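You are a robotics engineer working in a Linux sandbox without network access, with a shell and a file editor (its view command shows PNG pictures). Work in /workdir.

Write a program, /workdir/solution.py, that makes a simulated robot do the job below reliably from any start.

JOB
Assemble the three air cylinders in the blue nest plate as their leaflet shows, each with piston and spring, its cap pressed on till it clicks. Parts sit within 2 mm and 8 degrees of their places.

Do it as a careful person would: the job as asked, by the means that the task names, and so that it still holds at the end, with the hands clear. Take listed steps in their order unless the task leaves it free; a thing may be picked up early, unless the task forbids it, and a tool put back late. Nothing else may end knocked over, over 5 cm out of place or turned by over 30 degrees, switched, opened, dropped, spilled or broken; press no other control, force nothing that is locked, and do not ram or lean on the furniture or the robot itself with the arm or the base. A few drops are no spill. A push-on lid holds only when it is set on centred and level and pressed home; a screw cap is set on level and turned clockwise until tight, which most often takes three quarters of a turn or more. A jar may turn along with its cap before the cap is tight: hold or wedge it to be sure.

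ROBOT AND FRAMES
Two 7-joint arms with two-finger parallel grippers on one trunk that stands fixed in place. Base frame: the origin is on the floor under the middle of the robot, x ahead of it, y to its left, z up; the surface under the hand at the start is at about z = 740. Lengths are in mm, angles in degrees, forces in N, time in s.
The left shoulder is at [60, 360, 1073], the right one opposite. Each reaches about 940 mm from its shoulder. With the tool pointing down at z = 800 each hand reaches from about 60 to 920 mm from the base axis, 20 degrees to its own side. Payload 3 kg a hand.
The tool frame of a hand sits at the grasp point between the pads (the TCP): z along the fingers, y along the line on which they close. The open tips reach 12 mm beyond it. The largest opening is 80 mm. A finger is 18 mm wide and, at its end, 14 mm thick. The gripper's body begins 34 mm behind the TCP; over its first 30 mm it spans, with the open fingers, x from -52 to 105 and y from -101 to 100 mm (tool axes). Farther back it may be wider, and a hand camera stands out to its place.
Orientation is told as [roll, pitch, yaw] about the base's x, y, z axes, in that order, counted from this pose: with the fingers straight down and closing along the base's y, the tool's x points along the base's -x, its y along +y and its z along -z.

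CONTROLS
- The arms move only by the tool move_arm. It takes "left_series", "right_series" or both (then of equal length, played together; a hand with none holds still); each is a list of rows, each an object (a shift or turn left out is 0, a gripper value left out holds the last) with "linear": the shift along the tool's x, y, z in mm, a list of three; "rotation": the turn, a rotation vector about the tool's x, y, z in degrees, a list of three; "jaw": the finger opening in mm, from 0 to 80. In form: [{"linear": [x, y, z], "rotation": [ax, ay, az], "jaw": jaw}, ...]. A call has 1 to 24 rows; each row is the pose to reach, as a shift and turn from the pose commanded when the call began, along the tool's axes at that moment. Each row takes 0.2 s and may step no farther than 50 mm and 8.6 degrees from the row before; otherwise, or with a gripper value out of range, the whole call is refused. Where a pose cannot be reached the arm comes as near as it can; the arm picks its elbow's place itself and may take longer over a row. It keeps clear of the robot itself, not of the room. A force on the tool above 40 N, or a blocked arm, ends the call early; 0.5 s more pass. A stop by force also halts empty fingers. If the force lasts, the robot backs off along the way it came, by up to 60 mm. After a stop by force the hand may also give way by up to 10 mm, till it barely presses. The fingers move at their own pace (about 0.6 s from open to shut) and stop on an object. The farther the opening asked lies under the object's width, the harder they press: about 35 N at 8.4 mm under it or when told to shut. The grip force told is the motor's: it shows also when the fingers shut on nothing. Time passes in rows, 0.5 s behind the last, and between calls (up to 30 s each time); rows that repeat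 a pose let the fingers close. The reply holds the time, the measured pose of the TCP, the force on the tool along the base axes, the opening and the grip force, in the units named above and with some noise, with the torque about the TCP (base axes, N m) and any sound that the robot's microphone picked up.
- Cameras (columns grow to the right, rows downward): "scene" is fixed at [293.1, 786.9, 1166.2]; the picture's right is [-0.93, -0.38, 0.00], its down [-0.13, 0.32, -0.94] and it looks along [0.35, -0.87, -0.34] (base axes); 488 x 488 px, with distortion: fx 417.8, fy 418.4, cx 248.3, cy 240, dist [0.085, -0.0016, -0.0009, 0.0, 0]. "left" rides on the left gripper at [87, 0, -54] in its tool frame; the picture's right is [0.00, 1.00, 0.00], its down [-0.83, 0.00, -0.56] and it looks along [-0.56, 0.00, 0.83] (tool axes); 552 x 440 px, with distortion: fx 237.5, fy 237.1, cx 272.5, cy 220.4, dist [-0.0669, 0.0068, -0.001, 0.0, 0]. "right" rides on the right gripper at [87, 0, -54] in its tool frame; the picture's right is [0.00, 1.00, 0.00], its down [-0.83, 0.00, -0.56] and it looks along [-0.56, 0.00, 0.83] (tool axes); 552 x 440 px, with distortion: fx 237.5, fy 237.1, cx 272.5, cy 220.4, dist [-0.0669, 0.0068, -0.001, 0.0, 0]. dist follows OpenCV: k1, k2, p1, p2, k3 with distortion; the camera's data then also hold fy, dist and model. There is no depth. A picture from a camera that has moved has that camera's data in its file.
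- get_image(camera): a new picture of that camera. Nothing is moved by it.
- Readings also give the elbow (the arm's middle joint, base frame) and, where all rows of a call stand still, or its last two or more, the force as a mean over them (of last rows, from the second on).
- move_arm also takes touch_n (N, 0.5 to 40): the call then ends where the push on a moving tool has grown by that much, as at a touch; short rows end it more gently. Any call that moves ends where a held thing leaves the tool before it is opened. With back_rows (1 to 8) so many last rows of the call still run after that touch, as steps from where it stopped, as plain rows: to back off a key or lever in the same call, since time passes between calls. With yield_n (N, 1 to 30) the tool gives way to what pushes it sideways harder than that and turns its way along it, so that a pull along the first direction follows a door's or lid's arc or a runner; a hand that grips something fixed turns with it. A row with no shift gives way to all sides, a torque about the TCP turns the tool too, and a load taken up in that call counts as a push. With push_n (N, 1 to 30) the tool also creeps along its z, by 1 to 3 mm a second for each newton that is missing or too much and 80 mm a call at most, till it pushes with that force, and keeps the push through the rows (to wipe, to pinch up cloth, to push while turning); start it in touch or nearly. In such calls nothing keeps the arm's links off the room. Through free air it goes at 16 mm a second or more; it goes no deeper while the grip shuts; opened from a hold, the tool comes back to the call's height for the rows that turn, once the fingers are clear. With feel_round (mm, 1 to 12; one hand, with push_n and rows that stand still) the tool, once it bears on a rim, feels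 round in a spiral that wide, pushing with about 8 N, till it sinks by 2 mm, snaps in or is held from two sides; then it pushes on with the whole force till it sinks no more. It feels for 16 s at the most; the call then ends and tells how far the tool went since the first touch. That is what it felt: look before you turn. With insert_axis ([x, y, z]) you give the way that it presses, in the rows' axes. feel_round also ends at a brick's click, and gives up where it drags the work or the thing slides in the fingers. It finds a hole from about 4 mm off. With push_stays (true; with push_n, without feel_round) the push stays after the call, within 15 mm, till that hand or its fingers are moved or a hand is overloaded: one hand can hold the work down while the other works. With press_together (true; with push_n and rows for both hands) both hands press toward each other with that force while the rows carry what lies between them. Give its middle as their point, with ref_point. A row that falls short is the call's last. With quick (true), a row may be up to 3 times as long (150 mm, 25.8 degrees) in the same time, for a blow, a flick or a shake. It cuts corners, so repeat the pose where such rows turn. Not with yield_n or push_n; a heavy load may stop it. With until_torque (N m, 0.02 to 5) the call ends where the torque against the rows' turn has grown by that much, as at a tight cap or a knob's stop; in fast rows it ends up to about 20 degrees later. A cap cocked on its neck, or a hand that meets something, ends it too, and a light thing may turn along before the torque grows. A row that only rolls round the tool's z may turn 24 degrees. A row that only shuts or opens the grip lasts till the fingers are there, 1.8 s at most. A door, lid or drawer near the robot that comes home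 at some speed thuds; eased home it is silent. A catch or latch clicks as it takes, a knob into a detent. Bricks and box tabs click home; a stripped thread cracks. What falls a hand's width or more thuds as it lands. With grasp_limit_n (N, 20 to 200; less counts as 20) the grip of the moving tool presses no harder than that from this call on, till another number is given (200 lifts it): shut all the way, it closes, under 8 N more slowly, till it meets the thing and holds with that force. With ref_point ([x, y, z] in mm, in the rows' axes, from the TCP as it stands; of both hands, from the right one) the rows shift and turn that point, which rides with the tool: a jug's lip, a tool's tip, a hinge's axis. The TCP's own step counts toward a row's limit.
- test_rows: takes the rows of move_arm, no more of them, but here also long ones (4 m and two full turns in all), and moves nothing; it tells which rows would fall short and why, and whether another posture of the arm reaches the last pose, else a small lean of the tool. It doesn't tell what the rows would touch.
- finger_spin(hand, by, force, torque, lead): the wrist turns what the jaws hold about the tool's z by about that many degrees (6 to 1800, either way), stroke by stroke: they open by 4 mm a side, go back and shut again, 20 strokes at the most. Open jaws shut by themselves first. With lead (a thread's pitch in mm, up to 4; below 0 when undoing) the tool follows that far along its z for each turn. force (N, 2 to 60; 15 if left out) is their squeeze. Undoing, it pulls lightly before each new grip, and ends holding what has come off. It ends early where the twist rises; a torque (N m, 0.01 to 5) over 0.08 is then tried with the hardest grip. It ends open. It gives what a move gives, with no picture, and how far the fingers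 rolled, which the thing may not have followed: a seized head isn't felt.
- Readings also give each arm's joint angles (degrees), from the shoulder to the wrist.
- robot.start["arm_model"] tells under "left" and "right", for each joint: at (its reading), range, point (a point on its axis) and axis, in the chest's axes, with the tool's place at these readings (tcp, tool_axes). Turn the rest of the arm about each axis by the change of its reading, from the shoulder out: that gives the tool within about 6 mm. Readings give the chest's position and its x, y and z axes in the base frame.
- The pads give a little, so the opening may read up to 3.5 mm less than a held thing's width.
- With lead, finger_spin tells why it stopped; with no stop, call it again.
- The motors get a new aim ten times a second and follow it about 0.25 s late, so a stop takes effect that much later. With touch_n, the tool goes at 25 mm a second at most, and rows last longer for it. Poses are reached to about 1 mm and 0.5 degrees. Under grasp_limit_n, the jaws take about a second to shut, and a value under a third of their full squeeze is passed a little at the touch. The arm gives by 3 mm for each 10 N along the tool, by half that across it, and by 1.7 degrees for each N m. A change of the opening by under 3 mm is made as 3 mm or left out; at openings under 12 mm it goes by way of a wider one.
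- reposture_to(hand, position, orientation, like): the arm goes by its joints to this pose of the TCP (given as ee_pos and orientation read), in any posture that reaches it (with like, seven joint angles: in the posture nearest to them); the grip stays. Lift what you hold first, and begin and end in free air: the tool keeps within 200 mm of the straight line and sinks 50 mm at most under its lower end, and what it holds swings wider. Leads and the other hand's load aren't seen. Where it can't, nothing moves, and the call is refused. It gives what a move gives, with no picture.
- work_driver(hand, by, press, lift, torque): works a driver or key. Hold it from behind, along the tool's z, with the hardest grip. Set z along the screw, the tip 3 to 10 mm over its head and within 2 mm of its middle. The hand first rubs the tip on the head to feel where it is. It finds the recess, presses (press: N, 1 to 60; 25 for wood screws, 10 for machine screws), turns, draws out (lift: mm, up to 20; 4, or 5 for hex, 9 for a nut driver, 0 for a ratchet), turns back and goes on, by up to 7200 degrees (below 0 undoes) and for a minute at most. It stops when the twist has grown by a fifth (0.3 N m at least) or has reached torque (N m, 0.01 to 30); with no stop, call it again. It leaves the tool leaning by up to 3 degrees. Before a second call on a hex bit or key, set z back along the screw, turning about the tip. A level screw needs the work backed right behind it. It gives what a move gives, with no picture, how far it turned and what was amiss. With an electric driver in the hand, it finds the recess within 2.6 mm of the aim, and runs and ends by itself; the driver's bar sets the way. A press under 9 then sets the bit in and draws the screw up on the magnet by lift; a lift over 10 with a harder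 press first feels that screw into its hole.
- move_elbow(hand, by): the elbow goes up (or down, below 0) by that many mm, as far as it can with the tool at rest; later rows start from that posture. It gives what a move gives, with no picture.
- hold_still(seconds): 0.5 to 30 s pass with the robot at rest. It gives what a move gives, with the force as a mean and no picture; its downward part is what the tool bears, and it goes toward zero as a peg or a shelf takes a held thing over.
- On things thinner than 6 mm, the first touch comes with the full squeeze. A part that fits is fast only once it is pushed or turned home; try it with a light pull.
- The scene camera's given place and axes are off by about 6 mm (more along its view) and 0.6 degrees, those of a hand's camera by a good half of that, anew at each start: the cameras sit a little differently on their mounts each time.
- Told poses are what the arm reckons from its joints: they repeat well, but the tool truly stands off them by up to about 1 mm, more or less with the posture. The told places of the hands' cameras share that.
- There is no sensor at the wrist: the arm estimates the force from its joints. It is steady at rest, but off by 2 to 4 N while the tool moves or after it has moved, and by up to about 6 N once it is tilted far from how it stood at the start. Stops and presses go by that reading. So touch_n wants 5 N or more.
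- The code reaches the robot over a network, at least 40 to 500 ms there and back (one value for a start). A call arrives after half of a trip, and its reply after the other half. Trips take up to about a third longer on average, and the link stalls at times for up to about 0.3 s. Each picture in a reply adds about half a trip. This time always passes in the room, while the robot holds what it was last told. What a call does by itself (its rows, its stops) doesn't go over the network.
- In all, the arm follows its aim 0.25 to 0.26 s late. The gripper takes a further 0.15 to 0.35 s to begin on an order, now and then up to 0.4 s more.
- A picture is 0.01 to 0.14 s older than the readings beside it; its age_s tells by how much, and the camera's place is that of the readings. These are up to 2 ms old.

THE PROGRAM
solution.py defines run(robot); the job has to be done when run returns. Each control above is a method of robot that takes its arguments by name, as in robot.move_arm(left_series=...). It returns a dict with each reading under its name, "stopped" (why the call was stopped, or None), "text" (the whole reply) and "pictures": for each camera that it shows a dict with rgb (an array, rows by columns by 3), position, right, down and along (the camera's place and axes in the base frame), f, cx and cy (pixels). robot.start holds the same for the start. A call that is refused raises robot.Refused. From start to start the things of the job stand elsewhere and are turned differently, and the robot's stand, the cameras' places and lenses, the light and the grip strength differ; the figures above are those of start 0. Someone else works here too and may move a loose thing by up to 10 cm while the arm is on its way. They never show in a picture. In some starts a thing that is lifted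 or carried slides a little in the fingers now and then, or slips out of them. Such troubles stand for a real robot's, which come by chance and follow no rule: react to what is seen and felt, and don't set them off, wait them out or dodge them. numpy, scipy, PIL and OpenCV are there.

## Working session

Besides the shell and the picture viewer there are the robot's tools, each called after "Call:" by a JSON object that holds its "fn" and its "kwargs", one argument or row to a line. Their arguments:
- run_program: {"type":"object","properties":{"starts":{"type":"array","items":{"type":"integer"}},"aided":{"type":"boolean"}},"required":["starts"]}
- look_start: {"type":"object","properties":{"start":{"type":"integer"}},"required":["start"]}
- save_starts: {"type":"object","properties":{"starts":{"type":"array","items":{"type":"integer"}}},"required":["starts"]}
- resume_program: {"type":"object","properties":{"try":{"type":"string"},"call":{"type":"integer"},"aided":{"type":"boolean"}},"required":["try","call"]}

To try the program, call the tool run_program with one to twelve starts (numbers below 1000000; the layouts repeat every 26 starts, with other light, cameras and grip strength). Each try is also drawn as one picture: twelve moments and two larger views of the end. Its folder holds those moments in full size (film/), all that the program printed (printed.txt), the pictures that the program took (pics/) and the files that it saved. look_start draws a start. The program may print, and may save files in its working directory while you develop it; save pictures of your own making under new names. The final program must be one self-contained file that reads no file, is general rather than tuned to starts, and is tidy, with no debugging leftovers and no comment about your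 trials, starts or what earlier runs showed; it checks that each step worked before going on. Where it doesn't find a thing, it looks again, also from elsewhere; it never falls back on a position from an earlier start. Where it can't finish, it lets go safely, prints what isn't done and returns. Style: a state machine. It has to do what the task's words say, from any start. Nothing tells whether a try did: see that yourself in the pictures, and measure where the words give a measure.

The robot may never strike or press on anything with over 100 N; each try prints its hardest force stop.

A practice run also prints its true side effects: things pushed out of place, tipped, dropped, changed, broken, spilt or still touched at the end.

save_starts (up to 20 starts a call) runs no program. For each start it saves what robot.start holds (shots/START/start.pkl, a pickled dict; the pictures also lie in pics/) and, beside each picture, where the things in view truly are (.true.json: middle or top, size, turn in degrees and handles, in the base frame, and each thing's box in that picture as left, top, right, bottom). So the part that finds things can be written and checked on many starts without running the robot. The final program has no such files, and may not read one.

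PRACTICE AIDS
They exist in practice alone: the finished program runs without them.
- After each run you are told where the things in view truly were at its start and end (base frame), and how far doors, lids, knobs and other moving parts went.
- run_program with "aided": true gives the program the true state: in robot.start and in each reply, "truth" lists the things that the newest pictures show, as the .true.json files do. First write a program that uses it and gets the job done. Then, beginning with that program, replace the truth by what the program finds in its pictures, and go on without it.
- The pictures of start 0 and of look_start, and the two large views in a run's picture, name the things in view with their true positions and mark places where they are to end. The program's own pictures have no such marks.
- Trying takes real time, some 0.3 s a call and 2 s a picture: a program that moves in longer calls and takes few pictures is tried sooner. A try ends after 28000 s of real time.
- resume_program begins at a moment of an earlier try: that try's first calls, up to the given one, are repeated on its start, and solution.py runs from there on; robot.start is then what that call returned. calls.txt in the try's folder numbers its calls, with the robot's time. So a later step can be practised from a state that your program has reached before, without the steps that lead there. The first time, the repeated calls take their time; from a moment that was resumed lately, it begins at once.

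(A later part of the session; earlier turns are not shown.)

View /tmp/s.png

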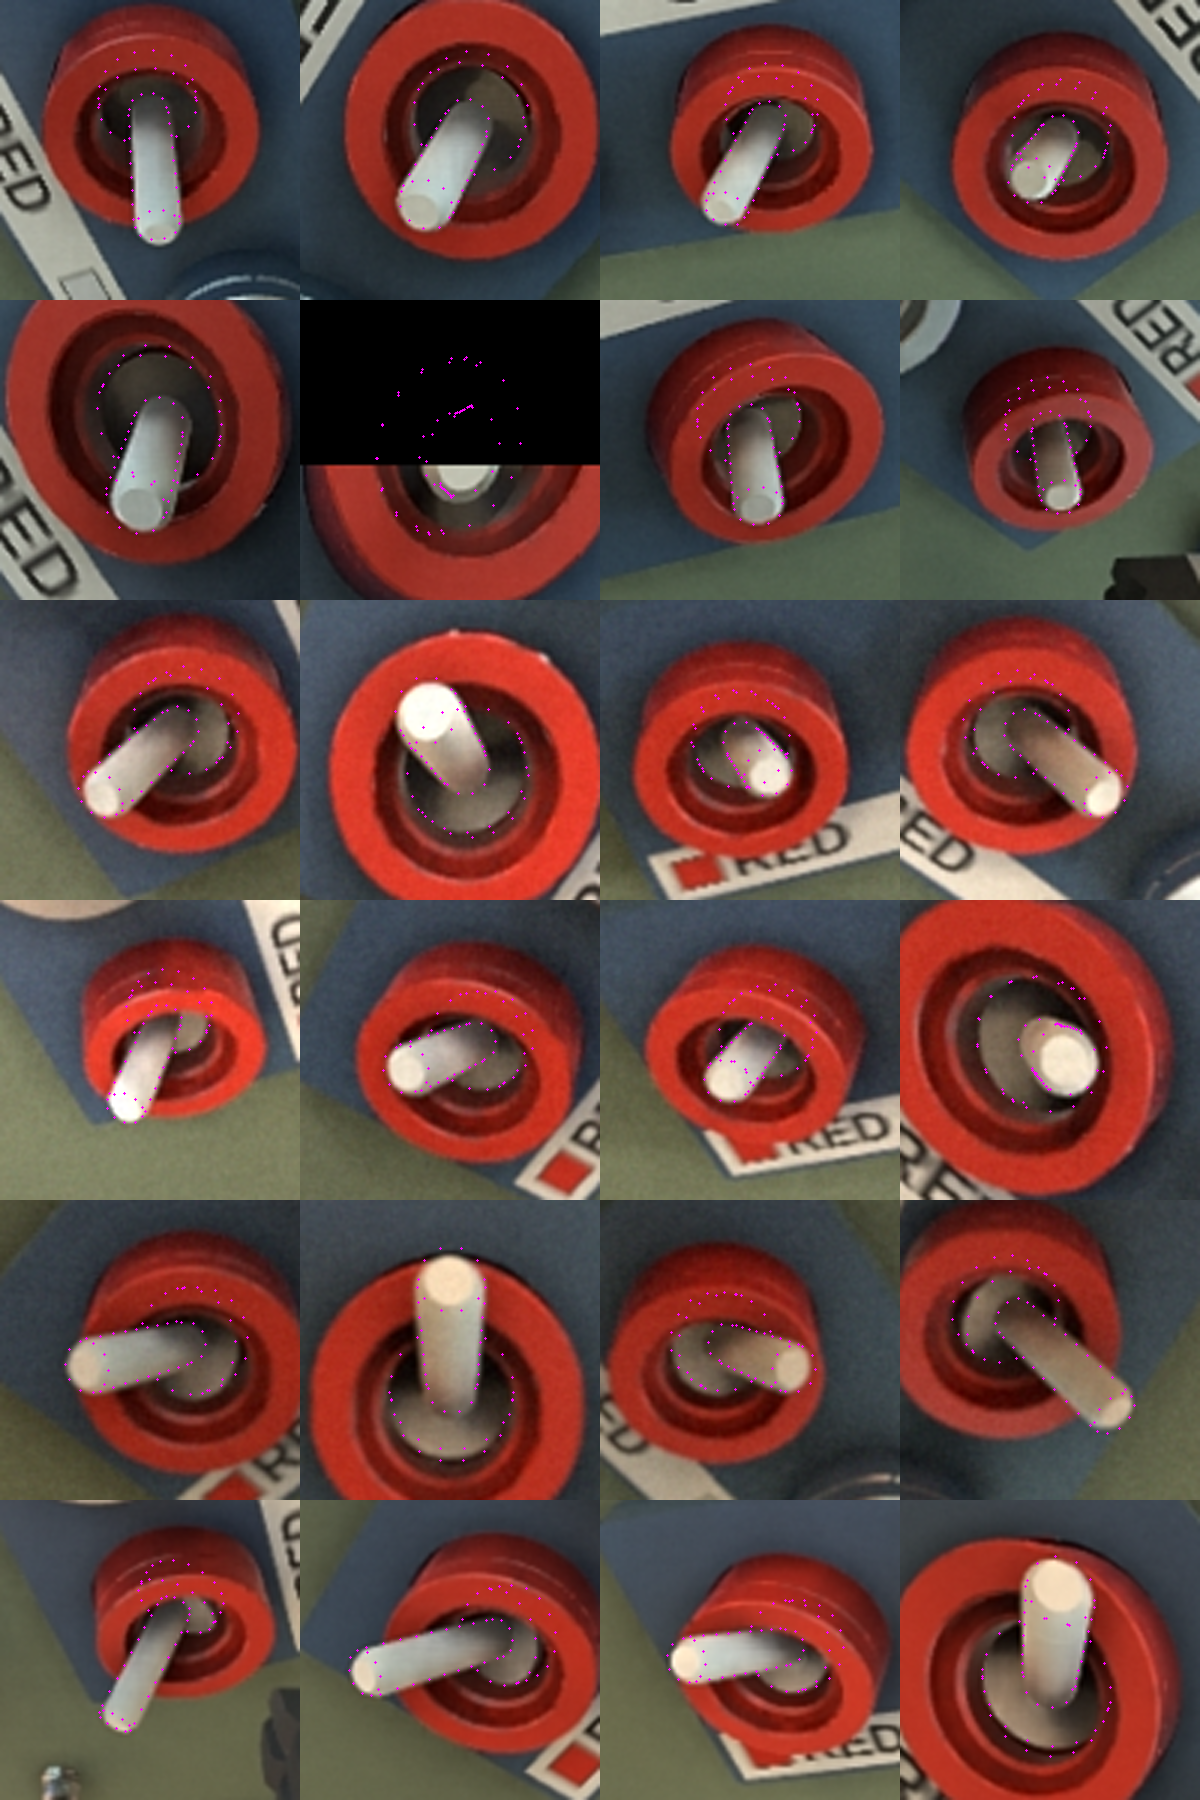

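```bash
cd /workdir && wc -l src/*.py && cat src/d_parts.py
```

```text
   48 src/a_head.py
  205 src/b_view.py
  120 src/c_plate.py
  457 src/d_parts.py
  258 src/e_hand.py
  265 src/f_bench.py
  487 src/g_job.py
 1840 total


# ---------------------------------------------------------------- the parts

@dataclass(frozen=True)
class Shape:
    """A round part. Heights count from its foot, as it stands upright."""
    tiers: tuple            # its body as stacked cylinders: (radius, lowest, highest)
    rings: tuple            # the round edges seen from above: (radius, height, first and last angle from the far side)
    likely: float           # the least score at which a picture may be showing it
    walls: tuple = ()       # its straight edges: (radius, lowest, highest)
    face: tuple = ()        # where its colour shows: (radius, height)
    hollows: tuple = ()     # its bores: (radius, height of the floor)
    lines: tuple = ()       # round edges other than the rims of the tiers: (radius, height)
    tips: float = 0.0       # how far down the fingertips reach when they hold it
    lying: float = 90.0     # its tilt when it lies on its side
    steady: float = 30.0    # the tilt from which it rocks back onto its foot

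    @property
    def radius(self):
        return max(tier[0] for tier in self.tiers)

    @property
    def height(self):
        return self.tiers[-1][2]

    @property
    def width(self):
        """Its width where it is held."""
        return 2.0 * self.tiers[-1][0]

    @cached_property
    def body(self):
        """Points on its surface."""
        return np.vstack([ring_edges(z * UP, r, np.arange(0.0, 360, 15 if r > 10 else 45))[:, :3]
                          for radius, low, high in self.tiers for r in (radius, radius / 2)
                          for z in np.linspace(low, high, 2 + int((high - low) / 8))])

    @cached_property
    def contour(self):
        """All its edges for a camera on the side of +x: points, tangents, and the length that each point shows.

        The lengths come in one row for every 5 degrees between the part's axis and the line of sight.
        """
        edges, lengths = [], []
        for radius, z in [(r, z) for r, *ends in self.tiers for z in ends] + list(self.lines):
            count = int(6 + radius)
            edges += list(ring_edges(z * UP, radius - 0.2, (np.arange(count) + 0.5) * 360 / count))
            lengths += [2 * np.pi * radius / count] * count
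        for radius, low, high in self.tiers:
            count = max(2, int((high - low) / 3.5))
            edges += [(0, side * radius, low + (k + 0.5) * (high - low) / count, *UP)
                      for side in (-1, 1) for k in range(count)]
            lengths += [(high - low) / count] * 2 * count
        points, tangents = np.hsplit(np.array(edges), 2)
        sights = np.array([direction(angle)[[1, 2, 0]] for angle in range(0, 181, 5)])[:, None]
        probes = points + np.array([1, 2, 4, 7, 11, 16])[:, None, None, None] * sights
        radii, heights = np.hypot(probes[..., 0], probes[..., 1]), probes[..., 2]
        hidden = np.any([(radii < r - 0.3) & (heights > low) & (heights < high) for r, low, high in self.tiers], (0, 1))
        return points, tangents, ~hidden * np.linalg.norm(np.cross(sights, tangents), axis=-1) * lengths


def piston_shape(radius, lying, steady):
    return Shape(((radius, 0, 6), (4, 6, 38)), ((radius, 6.0, -180, 180), (2.9, 38.0, -80, 80)), 0.64,
                 walls=((4.0, 9, 35),), face=(radius - 2, 6), tips=25.0, lying=lying, steady=steady)


HOUSING = Shape(((20, 0, 25),), ((19.8, 24.8, -180, 180), (13.6, 24.8, -180, 180)), 0.7, walls=((20.0, 3, 23),),
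                face=(17, 25), hollows=((13.6, 21), (10, 3)), lines=((13.8, 25),), tips=11.5)
CAP = Shape(((13.3, 0, 3.5), (20, 3.5, 11.6)), ((19.8, 11.5, -180, 180), (4.5, 11.6, -180, 180)), 0.75,
            face=(12, 11.6), hollows=((4.5, 0),), lines=((4.7, 0), (4.7, 11.6)), tips=6.0)
SPRING = Shape(((6.4, 0, 11.5),), ((6.2, 11.0, -100, 100), (4.6, 11.0, 100, 260), (6.2, 0.8, 110, 250)), 0.3,
               walls=((6.2, 1, 11),), face=(5.5, 10), hollows=((4.6, 0),), lines=((4.8, 0), (4.8, 11.5)), tips=4.5)
COIL_PITCH = 1.85
POCKET = Shape(((20.4, 0, 8),), ((20.4, 8.0, -180, 180),), 0.5)
ROD_IN_BORE = Shape(((4, 0, 38),), ((3.7, 37.7, -80, 80),), 0.68, walls=((4, 20, 36),))
ROD_END = Shape(((4, 16, 38),), (), 0.5)
COIL_IN_BORE = Shape(((6.4, 0, 11.5),), ((6.3, 11, 70, 290),), 0.58)
SHAPES = {"red": HOUSING, "silver": HOUSING, "black": HOUSING, "cap": CAP, "spring": SPRING,
          "white": piston_shape(10, 100.5, 28), "brass": piston_shape(8, 97.0, 20)}


def frames(axes, toward=np.array([0.8, 0.6, 0.01])):
    """Right-handed frames, as rows: the third is the given axis, the first points as near as it can to `toward`."""
    second = unit(np.cross(axes, toward))
    return np.stack([np.cross(second, axes), second, axes], -2)


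def tilt_of(axes):
    return np.degrees(np.arccos(np.clip(axes[..., 2], -1, 1)))


@dataclass(eq=False)
class Part:
    kind: str
    foot: np.ndarray
    score: float = 1.0
    axis: np.ndarray = field(default_factory=UP.copy)

    @property
    def shape(self):
        return SHAPES[self.kind]

    @property
    def sure(self):
        return self.score > 0.6

    @property
    def middle(self):
        return self.foot + self.shape.height / 2 * self.axis

    @property
    def body(self):
        return self.foot + self.shape.body @ frames(self.axis)

    @property
    def fallen(self):
        return tilt_of(self.axis) > 1 or self.foot[2] > TABLE + 1


def colour_fits(kind, colour):
    red, blue, light = colour[..., 0] / colour[..., 1], colour[..., 2] / colour[..., 1], colour.mean(-1)
    grey = (0.75 < red) & (red < 1.5) & (0.68 < blue) & (blue < 1.2)
    return {"red": (red > 1.8) & (blue > 0.5), "cap": (blue > 1.25) & (red < 0.8),
            "brass": (red > 1.05) & (blue < 0.62), "black": grey & (light < 85), "silver": grey & (light > 80),
            "white": grey & (light > 80), "spring": grey}[kind]


def face_colour(view, shape, foot):
    radius, z = shape.face
    return view.colour(ring_edges(foot + z * UP, radius, np.arange(0.0, 360, 10))[:, :3])


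def outline(shape, toward):
    """The edges that a camera sees of an upright part, from its foot; `toward` leads from there to the camera."""
    away, reach = bearing(-toward), max(np.hypot(*toward[:2]), 1e-3)
    edges = []
    for radius, z, first, last in shape.rings:
        count = max(6, int((last - first) / 360 * (12 + 2.4 * radius)))
        ring = ring_edges(z * UP, radius, away + first + (np.arange(count) + 0.5) * (last - first) / count)
        rod, _, top = shape.tiers[-1]
        if rod < radius and z < top:
            beyond, beside = (ring[:, :3] @ direction(away + a) for a in (0, 90))
            shadow = rod + 1 + reach * (top - z) / max(toward[2] - top, 1.0)
            ring = ring[(beyond < 0) | (np.abs(beside) > rod + 1.5) | (beyond > shadow)]
        edges.append(ring)
    for radius, low, high in shape.walls:
        if reach > radius + 2:
            count = int(min((high - low) * reach / np.linalg.norm(toward) / 1.6, 14))
            for side in (-1, 1):
                foot = radius * direction(away + 180 + side * np.degrees(np.arccos(radius / reach)))
                edges += [np.r_[foot + z * UP, UP][None] for z in np.linspace(low, high, count)]
    return np.vstack(edges)


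def outline_scores(view, shape, feet):
    """How well the picture's edges follow a part's outline at each of some nearby places (-1 to 1)."""
    middle = feet.mean(0)
    edges = outline(shape, view.eye - middle)
    _, normal = edge_pixels(view, middle + edges[:, :3], edges[:, 3:])
    doubled = np.stack([normal[:, 0] ** 2 - normal[:, 1] ** 2, 2 * normal[:, 0] * normal[:, 1]], -1)
    uv = view.project(feet[:, None] + edges[:, :3])
    seen = view.sees(uv)
    fit = np.sum(sample(view.grain, uv) * doubled, -1) * seen
    return fit.sum(1) / np.maximum(seen.sum(1), 0.5 * len(edges))


def coil_scores(view, feet):
    """How much each place shows a spring's dark core within a glinting rim (-1 to 1)."""
    def light(radius, z):
        ring = ring_edges(z * UP, radius, np.arange(0.0, 360, 15))[:, :3]
        return np.log(sample(view.smooth, view.project(feet[:, None] + ring)).mean(-1) + 25)

    core, rim, around = light(1.2, 6), light(5.3, 10.5), light(10, 7)
    glint = np.percentile(rim, 90, axis=1) - np.median(around, axis=1)
    return np.clip(np.minimum(rim.mean(1) - core.mean(1), 4 * glint - 0.2), -1, 1)


def upright_scores(view, shape, feet):
    scores = outline_scores(view, shape, feet)
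    return 0.6 * scores + 0.4 * coil_scores(view, feet) if shape is SPRING else scores


def places_around(guess, reach, step):
    return level_grid(guess[:2] - reach, guess[:2] + reach + 0.01, guess[2], step).reshape(-1, 3)


def best_place(views, shape, guess, reach, step):
    """The foot point near a guess at which an upright part fits the pictures best, and its score."""
    feet = places_around(guess, reach, step)
    scores = np.average([upright_scores(view, shape, feet) for view in views], 0,
                        [np.cos(np.radians(view.slant(guess))) ** 8 for view in views])
    return feet[np.argmax(scores)], float(scores.max())


def locate(view, shape, guess, reach):
    """The exact foot point of an upright part that stands within `reach` of a guess, and its score."""
    foot, score = best_place([view], shape, guess, reach, 0.5)
    edges = outline(shape, view.eye - foot)
    place, _ = fit_edges([view], lambda x, _: (at_height(x, foot[2]) + edges[:, :3], edges[:, 3:]),
                         foot[:2], (1.0, 1.0), (2.5, 2, 1.5))
    return at_height(place, foot[2]), score


def coil_in_bore(view, foot):
    """How clearly a picture shows a spring's bright top turn around a rod."""
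    foot, score = best_place([view], COIL_IN_BORE, foot, 1.0, 0.5)
    angles = bearing(view.eye - foot) + np.arange(-100.0, 101, 10)
    turn_of_wire, beside = (np.log(sample(view.smooth, view.project(
        ring_edges(foot + 11 * UP, radius, angles)[:, :3])) + 25).mean() for radius in (5.6, 7.8))
    return (score + turn_of_wire - beside) / 2


def round_spots(view, shape, low, high):
    """Foot points at which the picture shows circles like a part's."""
    z = shape.rings[0][1]
    grid = level_grid(np.maximum(low, view.eye[:2] - 230) - 25, np.minimum(high, view.eye[:2] + 230) + 25,
                      TABLE + z, 1.0)
    if min(grid.shape[:2]) < 50:
        return []
    uv = view.project(grid)
    image = cv2.GaussianBlur(np.log(sample(view.smooth, uv) + 25), (0, 0), 0.7)
    edges = edge_field(image, 0.022) * view.sees(uv)[..., None]
    y, x = np.mgrid[-23:24, -23:24]
    ring = sum(np.exp(-0.5 * ((np.hypot(x, y) - r) / 0.6) ** 2) / r for r, h, *_ in shape.rings if abs(h - z) < 1)
    score = sum(cv2.filter2D(edges[..., k], -1, ring * wave(2 * np.arctan2(y, x)) / ring.sum())
                for k, wave in enumerate((np.cos, np.sin)))
    return [at_height(p, TABLE) for p in grid[peaks(score, 0.33)]]


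def dark_specks(image):
    """How much darker each place of an image of the table (1.5 mm a pixel) is than a ring close around it."""
    radius = 1.5 * np.hypot(*np.mgrid[-5:6, -5:6])
    inner, outer = radius < 2.5, (radius > 4.4) & (radius < 7.5)
    return cv2.filter2D(np.log(image.mean(2) + 25), -1, outer / outer.sum() - inner / inner.sum())[..., None]


def small_blobs(image):
    """How much each place of an image of the table (1.5 mm a pixel) is like a small thing on bare ground."""
    radius = 1.5 * np.hypot(*np.mgrid[-12:13, -12:13])
    inner, outer = radius < 5.5, (radius > 12) & (radius < 18)
    return cv2.filter2D(stand_out(image), -1, inner / inner.sum() - outer / outer.sum())[..., None]


def find_parts(views, low, high, is_open):
    """The upright parts that the pictures show within a rectangle, where `is_open` allows them to stand."""
    grid = level_grid(np.array(low) - 30, np.array(high) + 30, TABLE + 6, 1.5)
    cues = from_above(views, grid, lambda image: np.dstack([dark_specks(image), small_blobs(image)]))
    small = [at_height(p, TABLE) for p in grid[peaks(cues[..., 0], 0.12) | peaks(cues[..., 1], 0.3)]]
    round_ones = {shape: [p for view in views for p in round_spots(view, shape, low, high)]
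                  for shape in (HOUSING, CAP, SHAPES["white"])}
    parts = []
    for kinds in (("cap",), ("red", "black", "silver"), ("white",), ("brass",), ("spring",)):
        shape = SHAPES[kinds[0]]
        tried, found = [], []
        for spot in round_ones.get(shape, []) + (small if shape.radius < 15 else []):
            inside = np.all(spot[:2] > low) and np.all(spot[:2] < high) and is_open(spot)
            near = [view for view in views if inside and view.sees_around(spot + 6 * UP, shape.radius / 2)]
            if not near or any(flat_distance(spot, other) < 3 for other in tried):
                continue
            tried.append(spot)
            near = sorted(near, key=lambda view: view.slant(spot))[:3]
            foot, score = best_place(near, shape, spot, 5, 1.0)
            colour = face_colour(near[0], shape, foot)
            found += [Part(kind, foot, score) for kind in kinds if colour_fits(kind, colour)][:1]
        for part in sorted(found, key=lambda part: -part.score):
            apart = all(flat_distance(part.foot, p.foot) > part.shape.radius + p.shape.radius - 1 for p in parts)
            if apart and part.score > shape.likely:
                parts.append(part)
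    return parts


# ---------------------------------------------------------------- fallen parts

class Relief:
    """The height of the table, the plate and the upright parts around a place: what a fallen part may rest on."""

    def __init__(self, centre, plate, parts):
        self.corner = centre[:2] - 220
        grid = level_grid(self.corner, self.corner + 440, 0.0, 1.0)
        heights = np.where(plate.gap(grid) > 0, TABLE, PLATE_TOP)
        for colour in POCKETS:
            heights[np.linalg.norm((grid - plate.pocket(colour))[..., :2], axis=-1) < POCKET_RADIUS] = HOUSING_SEAT
        for part in parts:
            radii, top = np.linalg.norm((grid - part.foot)[..., :2], axis=-1), np.full_like(heights, -100)
            for radius, *_, z in part.shape.tiers + part.shape.hollows:
                top[radii < radius] = z
            heights = np.maximum(heights, part.foot[2] + top)
        self.heights = cv2.erode(heights.astype(np.float32), np.ones((3, 3), np.uint8))

    def under(self, points):
        return sample(self.heights, points[..., :2] - self.corner, cv2.INTER_NEAREST)

    def settle(self, shape, middles, axes):
        """Brings poses to rest: on level ground as the part can stay there, else just on what is under it."""
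        def lay(axes):
            points = middles[:, None] + (shape.body - shape.height / 2 * UP) @ frames(axes)
            ground = self.under(points)
            return np.ptp(ground, axis=1) < 1, np.max(ground - points[..., 2], axis=1)

        stable = np.array([0.0, shape.lying] + [180.0] * (shape.width == 2 * shape.radius))
        tilts = np.radians(stable[np.argmin(np.abs(tilt_of(axes)[:, None] - stable), axis=1)])[:, None]
        laid = np.sin(tilts) * unit(axes * [1, 1, 0]) + np.cos(tilts) * UP
        (level, sunk), (_, leaning) = lay(laid), lay(axes)
        lift = np.where(level, sunk, np.clip(0.0, leaning - 1, leaning + 3))
        return middles + lift[:, None] * UP, np.where(level[:, None], laid, axes)


def coil_rhythm(view, middles, frame):
    """For each pose of a spring, how clearly its near side shows light and dark at the coil's pitch (0 to 1)."""
    heights = np.arange(-5.0, 5.01, 0.5)
    ends = np.array([5.6 * direction(angle) + z * UP for z in (-5, 5) for angle in (-35, 0, 35)])
    low, high = np.split(view.project(middles[:, None] + ends @ frame)[:, :, None], 2, 1)
    light = np.log(sample(view.rgb, low + (high - low) * (0.5 + heights[:, None] / 10)).sum(-1) + 75.0).mean(1)
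    change = np.diff(light) - np.diff(light).mean(1, keepdims=True)
    beat = np.abs(np.mean(change * np.exp(2j * np.pi * heights[1:] / COIL_PITCH), 1))
    return np.minimum(3.2 * beat ** 2 / (change.var(1) + 0.02 ** 2), 1)


def contour_evidence(views, shape, relief, middles, axes):
    """For each pose, the length of contour that the pictures bear out and the length that they should show."""
    points, tangents, lengths = shape.contour
    borne = shown = 0.0
    for view in views:
        sight = unit(view.eye - middles)
        frame = frames(axes, sight)
        edge = middles[:, None] + (points - shape.height / 2 * UP) @ frame
        uv = view.project(edge)
        along = unit(tangents @ (view.project(middles[:, None] + frame) - view.project(middles)[:, None]))
        grain = sample(view.grain, uv)
        fit = grain[..., 0] * (along[..., 1] ** 2 - along[..., 0] ** 2) - 2 * grain[..., 1] * np.prod(along, -1)
        polar = np.degrees(np.arccos(np.clip(np.sum(sight * axes, 1), -1, 1)))
        nearer = edge + 7 * sight[:, None]
        weight = lengths[np.round(polar / 5).astype(int)] * view.sees(uv) * (nearer[..., 2] > relief.under(nearer))
        borne, shown = borne + np.sum(weight * fit, 1), shown + weight.sum(1)
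        if shape is SPRING:
            coils = 3 * weight.sum(1) * np.sin(np.radians(polar)) ** 6
            borne, shown = borne + coils * coil_rhythm(view, middles, frame), shown + coils
    return borne, shown


def colour_share(views, kind, middles, axes):
    """For each pose, how much of what the pictures show there has the part's colour (0 to 1)."""
    shape = SHAPES[kind]
    core = np.vstack([ring_edges((low + k * (high - low) - shape.height / 2) * UP, 0.6 * radius,
                                 np.array([0.0, 120, 240]) + 120 * k)[:, :3]
                      for radius, low, high in shape.tiers for k in (0.25, 0.75)])
    fitting = seen = 0.0
    for view in views:
        uv = view.project(middles[:, None] + core @ frames(axes))
        visible = view.sees(uv)
        fitting += np.sum(colour_fits(kind, sample(view.smooth, uv) + 1) * visible, 1)
        seen += visible.sum(1)
    return fitting / np.maximum(seen, 1.5 * len(core))


def fit_standing_spring(views, spots):
    """The spring that stands on one of these spots, by the two pictures that show it best; None if there is none."""
    for _ in range(2):
        scores = np.sort([upright_scores(view, SPRING, spots) for view in views], 0)[-2:].mean(0)
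        foot = spots[np.argmax(scores)]
        spots = places_around(foot, 2, 0.5)
    return Part("spring", foot, scores.max()) if scores.max() > 0.5 else None


def fit_wedged_piston(views, kind, relief, floor):
    """The piston that leans in a bore, found by its rod alone; None if there is none."""
    rng = np.random.default_rng(0)
    best, spread = np.array([0.0, 0.0, 2.5, 0.0, 0.0]), np.array([1.0, 1.0, 1.5, 0.45, 0.45])
    for narrowing in ((1, 1, 1, 1, 1), (1, 1, 1, 0.15, 0.15), (0.4, 0.4, 0.4, 0.05, 0.05)):
        poses = best + spread * narrowing * rng.normal(size=(4000, 5))
        feet, axes = floor + poses[:, :3], unit(np.c_[poses[:, 3:], np.ones(len(poses))])
        borne, shown = contour_evidence(views, ROD_END, relief, feet + ROD_END.height / 2 * axes, axes)
        scores = borne / (shown + 20) - 0.005 * np.sum(poses[:, :2] ** 2, 1)
        k = np.argmax(scores)
        best = poses[k]
    return Part(kind, feet[k], scores[k], axes[k]) if scores[k] > ROD_END.likely else None


def fit_fallen(views, kind, relief, grid, likely, possible):
    """The pose that explains the pictures best; two masks of a grid tell where its middle may be.

    Many likely poses are drawn at random. The better ones are then shaken by less and less, and each keeps
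    what improves it.
    """
    shape, spots, rng = SHAPES[kind], grid[likely & possible], np.random.default_rng(0)
    doubt = 0.5 * shape.contour[2].sum(1).mean()

    def in_batches(work, middles, axes):
        results = [work(middles[k:k + 4000], axes[k:k + 4000]) for k in range(0, len(axes), 4000)]
        return [np.concatenate(column) for column in zip(*results)]

    def settle(middles, axes):
        middles, axes = relief.settle(shape, middles, axes)
        cells = (middles - grid[0, 0])[:, :2] / (grid[1, 1] - grid[0, 0])[:2]
        allowed = sample(possible.astype(np.uint8), cells, cv2.INTER_NEAREST)
        return middles, axes, colour_share(views, kind, middles, axes) * allowed

    def weigh(middles, axes):
        borne, shown = contour_evidence(views, shape, relief, middles, axes)
        return (borne - 0.15 * shown) / np.sqrt(shown + doubt), borne / (shown + doubt)

    count = min(40 * len(spots) + 3000, 160000)
    middles, axes, share = in_batches(settle, spots[rng.integers(len(spots), size=count)]
                                      + rng.uniform(-1, 1, (count, 3)), unit(rng.normal(size=(count, 3))))
    kept = np.argsort(-np.minimum(share, 0.7), kind="stable")[:40000]
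    middles, axes, share = middles[kept], axes[kept], share[kept]
    merit, score = in_batches(weigh, middles, axes)
    poses = [middles, axes, merit * np.minimum(share, 0.6), score, share]
    for number, brood, shake in ((2000, 4, 2.0), (800, 8, 1.6), (300, 15, 1.2), (100, 30, 0.9), (40, 50, 0.7),
                                 (10, 100, 0.5), (3, 200, 0.3), (1, 300, 0.2)):
        kept = np.argsort(-poses[2])[:number]
        noise = shake * rng.normal(size=(2, len(kept), brood, 3)) * (np.arange(brood) > 0)[:, None]
        middles, axes, share = in_batches(settle, (poses[0][kept, None] + noise[0]).reshape(-1, 3),
                                          unit(poses[1][kept, None] + noise[1] / 12).reshape(-1, 3))
        merit, score = in_batches(weigh, middles, axes)
        merit *= np.minimum(share, 0.6)
        best = np.arange(len(kept)) * brood + merit.reshape(-1, brood).argmax(1)
        poses = [column[best] for column in (middles, axes, merit, score, share)]
    middle, axis, _, score, share = (column[0] for column in poses)
    return Part(kind, middle - shape.height / 2 * axis, score * min(share / 0.5, 1), axis)


# ---------------------------------------------------------------- the leaflet

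@dataclass
class Leaflet:
    """The leaflet leans back from its lower edge: the middle of that edge, and the bearing away from the robot."""
    foot: np.ndarray
    yaw: float

    def covers(self, points):
        local = (points - self.foot) @ turn(self.yaw * UP)
        return (local[..., 0] > -4) & (np.abs(local[..., 1]) < 225)

    @cached_property
    def body(self):
        """Points on its face; higher up they go on to both sides, where more may stand in the same row."""
        points = [(0.55 * up - 7, beside, up) for up in range(0, 280, 14) for beside in range(-700, 701, 14)
                  if abs(beside) < 230 or up > 110]
        return self.foot + np.array(points) @ turn(self.yaw * UP).T


def find_leaflet(views):
    """Finds the leaflet's lower edge: the longest straight step from dark to white across the table's far side."""
    step = 4.0
    grid = level_grid((660, -560), (1000, 660), TABLE, step)
    white = np.log(from_above(views, grid).min(2) + 25)
    matches = []
    for yaw in np.arange(-16.0, 16.1, 1.0):
        beyond, beside, _ = np.moveaxis(level_grid((-88, -216), (88.1, 216.1), 0.0, step) @ turn(yaw * UP), -1, 0)
        kernel = np.sign(beyond) * (np.abs(beyond) < 20) * (np.abs(beside) < 210)
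        score = cv2.filter2D(white, -1, kernel / np.abs(kernel).sum(), borderType=cv2.BORDER_REPLICATE)
        _, best, _, (column, row) = cv2.minMaxLoc(score[50:-50, 10:-10])
        matches.append((best, yaw, grid[row + 50, column + 10]))
    best, yaw, foot = max(matches, key=lambda match: match[0])
    return Leaflet(foot, yaw)
```

```bash
cd /workdir && cat src/a_*.py src/b_*.py src/c_*.py
```

```text
"""Assembles three air cylinders in their nest plate, in the order that the leaflet shows.

All lengths are in mm, angles in degrees and forces in N, in the robot's base frame.
"""
from collections import Counter
from dataclasses import dataclass, field
from functools import cached_property
from itertools import combinations, islice, permutations, product

import cv2
import numpy as np
from scipy.spatial.transform import Rotation

TABLE = 740.0
UP = np.array([0.0, 0.0, 1.0])


def unit(v):
    return v / np.maximum(np.linalg.norm(v, axis=-1, keepdims=True), 1e-9)


def direction(angle):
    return np.array([np.cos(np.radians(angle)), np.sin(np.radians(angle)), 0.0])


def bearing(v):
    return float(np.degrees(np.arctan2(v[1], v[0])))


def wrap(angle):
    return (angle + 180.0) % 360.0 - 180.0


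def flat_distance(a, b):
    return float(np.hypot(a[0] - b[0], a[1] - b[1]))


def at_height(p, z):
    return np.array([p[0], p[1], z], float)


def turn(rotvec):
    return Rotation.from_rotvec(rotvec, degrees=True).as_matrix()


def tool_axes(orientation):
    return Rotation.from_euler("xyz", orientation, degrees=True).as_matrix() @ np.diag([-1.0, 1.0, -1.0])


# ---------------------------------------------------------------- pictures

CAMERA_PLACE = np.array([86.7, 0.0, -53.7])


class Mount:
    """Corrections to a hand camera's told pose: a shift in the tool frame, a turn, and a change of height."""

    def __init__(self):
        self.value = np.zeros(7)


class View:
    """A hand camera's picture with the pose that it was taken from."""

    def __init__(self, picture, axes, opening, mount):
        self.picture, self.axes, self.opening, self.mount = picture, axes, opening, mount
        told = np.array([picture["right"], picture["down"], picture["along"]]).T
        self.told_axes = Rotation.from_matrix(told).as_matrix()
        self.rgb = np.ascontiguousarray(picture["rgb"][..., :3])
        self.clear = self.clear_of_hand()

    @cached_property
    def smooth(self):
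        return cv2.GaussianBlur(self.rgb.astype(np.float32), (0, 0), 0.6)

    @cached_property
    def grain(self):
        """Per pixel, the direction of an edge there as a doubled angle, fading where contrast is weak."""
        return edge_field(cv2.GaussianBlur(np.log(self.rgb.astype(np.float32) + 25), (0, 0), 0.9), 0.022)

    @property
    def tcp(self):
        return self.picture["position"] - self.axes @ CAMERA_PLACE + self.mount.value[6] * UP

    @property
    def eye(self):
        return self.tcp + self.axes @ (CAMERA_PLACE + self.mount.value[:3])

    def project(self, points):
        q = (points - self.eye) @ (self.told_axes @ turn(self.mount.value[3:6]))
        depth = np.maximum(q[..., 2], 1.0)
        x, y = np.clip(q[..., 0] / depth, -2, 2), np.clip(q[..., 1] / depth, -2, 2)
        pic = self.picture
        k1, k2, p1, p2, k3 = pic.get("dist", np.zeros(5))
        r2 = x * x + y * y
        gain = 1 + r2 * (k1 + r2 * (k2 + r2 * k3))
        u = pic["f"] * (x * gain + 2 * p1 * x * y + p2 * (r2 + 2 * x * x)) + pic["cx"]
        v = pic.get("fy", pic["f"]) * (y * gain + p1 * (r2 + 2 * y * y) + 2 * p2 * x * y) + pic["cy"]
        return np.stack([u, v], -1)

    def clear_of_hand(self):
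        """The mask of the pixels that neither the fingers nor the palm hide."""
        mask = np.zeros(self.rgb.shape[:2], np.uint8)
        mask[3:-3, 3:-3] = 1
        for side in (-1, 1):
            corners = [(x, side * (self.opening / 2 + y), z) for x in (-11, 12)
                       for y, z in ((-1.5, 14), (17, 14), (-1.5, -12), (32, -34), (5, -34))]
            uv = self.project(self.tcp + np.array(corners) @ self.axes.T)
            cv2.fillConvexPoly(mask, cv2.convexHull(np.round(uv).astype(np.int32)), 0)
        palm = self.project(self.tcp + self.axes @ [30.0, 0.0, -32.0])
        mask[int(palm[1]) - 20:] = 0
        return mask

    def hide(self, points, margin):
        """Takes the outline of a body with these corners out of the mask."""
        hull = cv2.convexHull(np.round(self.project(points)).astype(np.int32))
        cv2.fillConvexPoly(self.clear, hull, 0)
        cv2.polylines(self.clear, [hull], True, 0, 2 * margin)

    def sees(self, uv):
        rows, columns = self.clear.shape
        u = np.clip(np.round(uv[..., 0]).astype(int), 0, columns - 1)
        v = np.clip(np.round(uv[..., 1]).astype(int), 0, rows - 1)
        return self.clear[v, u] > 0

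    def sees_around(self, point, radius):
        return self.sees(self.project(point + radius * np.array([direction(a) for a in range(0, 360, 90)]))).all()

    def slant(self, point):
        """The angle between the plumb line and the line of sight to a point."""
        return np.degrees(np.arctan2(flat_distance(self.eye, point), self.eye[2] - point[2]))

    def colour(self, points):
        """The typical colour of those of the points that are in view."""
        uv = self.project(points)
        colours = sample(self.rgb, uv)[self.sees(uv)]
        return np.median(colours, 0) + 1.0 if len(colours) else np.ones(3)


def sample(image, uv, how=cv2.INTER_LINEAR):
    """Reads an image at an array of pixel places of any shape."""
    grid = uv.astype(np.float32).reshape(-1, uv.shape[-2], 2)
    out = cv2.remap(image, grid, None, how, borderMode=cv2.BORDER_REPLICATE)
    return out.reshape(uv.shape[:-1] + image.shape[2:])


def level_grid(low, high, z, step):
    """Points of a level plane; x grows along the columns and y along the rows."""
    x, y = np.meshgrid(np.arange(low[0], high[0], step), np.arange(low[1], high[1], step))
    return np.stack([x, y, np.full_like(x, z)], -1)


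def from_above(views, grid, convert=lambda image: image):
    """Puts pictures together on a level plane, each where it looks down most steeply.

    `convert` is applied to each of them first; it takes and gives an image with channels.
    """
    total, weights = 0.0, 1e-9
    for view in views:
        uv = view.project(grid)
        steepness = (view.eye[2] - grid[0, 0, 2]) / np.linalg.norm(grid - view.eye, axis=-1)
        weight = (view.sees(uv) * steepness ** 16)[..., None]
        total, weights = total + convert(sample(view.smooth, uv)) * weight, weights + weight
    return (total / weights).astype(np.float32)


def stand_out(image):
    """From 0 where an image of the table looks like its surroundings to 1 where something stands out."""
    ground = cv2.medianBlur(image.astype(np.uint8), 31)
    return np.clip((np.abs(np.log((image + 25) / (ground + 25.0))).max(2, keepdims=True) - 0.08) / 0.2, 0, 1)


def lies_flat(views, grid):
    """Where on a surface the pictures show the same fine pattern from different sides, as they do of print."""
    pictures = []
    for view in views:
        uv = view.project(grid)
        light = np.log(sample(view.smooth, uv).mean(-1) + 25)
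        detail = cv2.GaussianBlur(light, (0, 0), 0.5) - cv2.GaussianBlur(light, (0, 0), 2)
        pictures.append((detail, view.sees(uv), unit(view.eye - grid)))
    likeness = np.zeros(grid.shape[:2])
    for (a, a_sees, a_sight), (b, b_sees, b_sight) in combinations(pictures, 2):
        likeness += (4 * a * b - a * a - b * b) * a_sees * b_sees * (np.sum(a_sight * b_sight, -1) < 0.97)
    return cv2.blur(likeness, (9, 9)) > 1e-6


def peaks(score, least):
    return (score > least) & (score >= cv2.dilate(score, np.ones((9, 9), np.uint8)))


def edge_field(image, faint):
    gx, gy = (cv2.Sobel(image, cv2.CV_32F, dx, 1 - dx, scale=1 / 8) for dx in (1, 0))
    xx, xy, yy = ((a * b).sum(2) for a, b in ((gx, gx), (gx, gy), (gy, gy)))
    return np.dstack([xx - yy, 2 * xy]) / (xx + yy + faint ** 2)[..., None]


def edge_pixels(view, points, tangents):
    """Projects model edges; gives their pixels and their normals in the picture."""
    uv = view.project(points)
    along = unit(view.project(points + 0.3 * tangents) - uv)
    return uv, np.stack([-along[..., 1], along[..., 0]], -1)


def find_edges(view, points, tangents, reach):
    """Seeks the picture's edge within `reach` pixels of each model point.

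    Gives the pixels found, the normals, and weights from 0 (no edge there) to 1.
    """
    uv, normal = edge_pixels(view, points, tangents)
    along = np.stack([normal[:, 1], -normal[:, 0]], -1)
    steps = np.arange(-reach - 2.0, reach + 2.01, 0.5)
    line = uv[:, None] + steps[None, :, None] * normal[:, None]
    profile = np.mean([sample(view.smooth, line + k * along[:, None], cv2.INTER_CUBIC) for k in (-1, 0, 1)], 0)
    slope = np.linalg.norm(profile[:, 3:] - profile[:, :-3], axis=2)
    place = (steps[3:] + steps[:-3]) / 2
    crests = (slope[:, 1:-1] >= slope[:, :-2]) & (slope[:, 1:-1] > slope[:, 2:])
    best = 1 + np.argmax(crests * slope[:, 1:-1] * np.exp(-0.5 * (place[1:-1] / reach) ** 2), 1)
    row = np.arange(len(uv))
    before, top, after = slope[row, best - 1], slope[row, best], slope[row, best + 1]
    shift = place[best] + 0.25 * np.clip((after - before) / np.maximum(2 * top - before - after, 1e-6), -1, 1)
    contrast = top / (profile.mean((1, 2)) + 25.0)
    weight = contrast ** 2 / (contrast ** 2 + 0.08 ** 2) * crests.any(1) * view.sees(uv)
    return uv + shift[:, None] * normal, normal, weight


def fit_edges(views, model, start, spread, reaches):
    """Fits parameters so that a model's edges lie on those of the pictures.

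    `model(parameters, k)` gives the edge points and tangents for the k-th view; `spread` tells how
    far each parameter may be off at the start. Gives the parameters and, for each view, the share
    of the visible model edges that the picture bears out.
    """
    start, spread = np.array(start, float), np.array(spread, float)
    value = start.copy()

    def gaps(x):
        return np.concatenate([view.project(model(x, k)[0]) for k, view in enumerate(views)]) - pixels

    for reach in reaches:
        found = [find_edges(view, *model(value, k), reach) for k, view in enumerate(views)]
        pixels, normals, weights = (np.concatenate(column) for column in zip(*found))
        gap = np.sum(gaps(value) * normals, 1)
        slopes = np.stack([np.sum(gaps(value + d) * normals, 1) - gap for d in 0.01 * np.eye(len(value))], 1) / 0.01
        step = np.zeros(len(value))
        for scale in np.geomspace(reach, max(0.35, reach / 4), 6):
            trust = 4 * weights / (1 + ((gap + slopes @ step) / scale) ** 2) ** 2
            step = -np.linalg.solve(slopes.T * trust @ slopes + np.diag(spread ** -2),
                                    slopes.T @ (trust * gap) + (value - start) / spread ** 2)
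        value = value + step
    borne = np.split(weights * (np.abs(np.sum(gaps(value) * normals, 1)) < 0.9), len(views))
    return value, np.array([b.sum() / max(view.sees(f[0]).sum(), 0.3 * len(b))
                            for view, b, f in zip(views, borne, found)])


# ---------------------------------------------------------------- the nest plate

PLATE_HALF = np.array([96.0, 38.0])
PLATE_TOP = TABLE + 18.0
HOUSING_SEAT = PLATE_TOP - 8.0
POCKET_RADIUS = 20.4
POCKETS = {"red": (-62.0, 5.0), "silver": (0.0, 5.0), "black": (62.0, 5.0)}
LABEL = (-93.4, -36.15, 93.4, -19.9)
RED_MARK = (-89.0, -32.9, -77.7, -23.2)
BLACK_MARK = (35.1, -32.8, 46.5, -23.3)


def box_edges(x0, y0, x1, y1, step):
    corners = np.array([(x0, y0, 0), (x1, y0, 0), (x1, y1, 0), (x0, y1, 0)], float)
    rows = []
    for a, b in zip(corners, np.roll(corners, -1, 0)):
        length = np.linalg.norm(b - a)
        way = (b - a) / length
        rows += [np.r_[a + s * way, way] for s in np.linspace(2, length - 2, max(4, int(length / step)))]
    return np.array(rows)


def ring_edges(centre, radius, angles):
    out = np.stack([np.cos(np.radians(angles)), np.sin(np.radians(angles)), 0.0 * angles], -1)
    return np.hstack([centre + radius * out, np.cross(UP, out)])


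@dataclass
class Plate:
    """The plate's pose: the middle of its top face, and the bearing from the red to the black pocket."""
    centre: np.ndarray
    yaw: float

    def pocket(self, colour):
        return self.centre + turn(self.yaw * UP) @ np.r_[POCKETS[colour], 0.0]

    def local(self, points):
        return (points - self.centre) @ turn(self.yaw * UP)

    def gap(self, points):
        """How far points lie outside the plate, seen from above."""
        return np.linalg.norm(np.maximum(np.abs(self.local(points)[..., :2]) - PLATE_HALF, 0), axis=-1)

    @property
    def body(self):
        return self.centre + level_grid(-PLATE_HALF, PLATE_HALF + 1, 0.0, 4.0).reshape(-1, 3) @ turn(self.yaw * UP).T

    def edges(self, local):
        axes = turn(self.yaw * UP)
        return self.centre + local[:, :3] @ axes.T, local[:, 3:] @ axes.T


def plate_edges(empty):
    """The edges of the plate's top face in its own frame, with the rims of the empty pockets."""
    edges = [box_edges(*LABEL, 4), box_edges(*RED_MARK, 3), box_edges(*BLACK_MARK, 3)]
    edges += [ring_edges(np.r_[POCKETS[c], 0.0], POCKET_RADIUS, np.arange(0.0, 360, 9)) for c in empty]
    return np.vstack(edges)


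def label_pattern(yaw, step):
    """How the plate's label and the blue around it look from above, and the mask of both."""
    grid = level_grid((-106, -106), (106.1, 106.1), 0.0, step) @ turn(yaw * UP)

    def inside(x0, y0, x1, y1):
        return (grid[..., 0] > x0) & (grid[..., 0] < x1) & (grid[..., 1] > y0) & (grid[..., 1] < y1)

    pattern = np.empty(grid.shape, np.float32)
    pattern[:] = (65, 90, 115)
    pattern[inside(*LABEL)] = (220, 215, 205)
    for x0, x1 in ((-74, -47), (-13, 24), (49, 87)):
        pattern[inside(x0, -32, x1, -24)] = (140, 137, 130)
    pattern[inside(*RED_MARK)] = (210, 60, 45)
    pattern[inside(*BLACK_MARK)] = (45, 45, 45)
    return cv2.GaussianBlur(pattern, (0, 0), 0.8), inside(-96, -39, 96, -13).astype(np.float32)


def seek_plate(views, low, high):
    """Finds the plate by its label within a rectangle of the table; gives None if it isn't there."""
    step = 3.0
    grid = level_grid(np.array(low) - 106, np.array(high) + 106, PLATE_TOP, step)
    mosaic = cv2.GaussianBlur(from_above(views, grid), (0, 0), 0.5)
    mosaic += np.random.default_rng(0).normal(0, 4, grid.shape).astype(np.float32)
    matches = []
    for yaw in np.arange(-180.0, 180.0, 3.0):
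        pattern, mask = label_pattern(yaw, step)
        score = np.nan_to_num(cv2.matchTemplate(mosaic, pattern, cv2.TM_CCOEFF_NORMED, mask=mask))
        _, best, _, (column, row) = cv2.minMaxLoc(score)
        matches.append((best, yaw, grid[row, column] + [106, 106, 0]))
    best, yaw, centre = max(matches, key=lambda match: match[0])
    return Plate(centre, yaw) if best > 0.55 else None


def fit_plate(view, guess, empty, reaches=(6, 3, 1.5)):
    """Refines the plate's pose in one picture; also gives how well the picture bears it out."""
    local = plate_edges(empty)
    value, support = fit_edges([view], lambda x, _: Plate(x[:3], x[3]).edges(local),
                               np.r_[guess.centre, guess.yaw], np.array([10, 10, 1.0, 10]), reaches)
    return Plate(value[:3], value[3]), support[0]


def calibrate(views, guess, empty):
    """Fits a camera's mount to pictures of the plate from several sides; gives the plate and the support.

    Each picture may be a little off by itself, as the arm's reckoning is.
    """
    mount, local = views[0].mount, plate_edges(empty)

    def model(x, k):
        mount.value = x[:7]
        own = x[10 + 4 * k:14 + 4 * k]
        return Plate(at_height(x[7:9], PLATE_TOP) + own[:3], x[9] + own[3]).edges(local)

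    value = np.r_[np.zeros(7), guess.centre[:2], guess.yaw, np.zeros(4 * len(views))]
    spread = np.r_[4, 4, 4, 0.4, 0.4, 0.4, 1, 10, 10, 10, np.tile([0.25, 0.25, 0.25, 0.15], len(views))]
    value, support = fit_edges(views, model, value, spread, (12, 12, 8, 5, 3, 2, 1.5))
    mount.value = value[:7]
    steady = np.abs(value[10:]).max() < 1.5
    return Plate(at_height(value[7:9], PLATE_TOP), value[9]), support * steady
```

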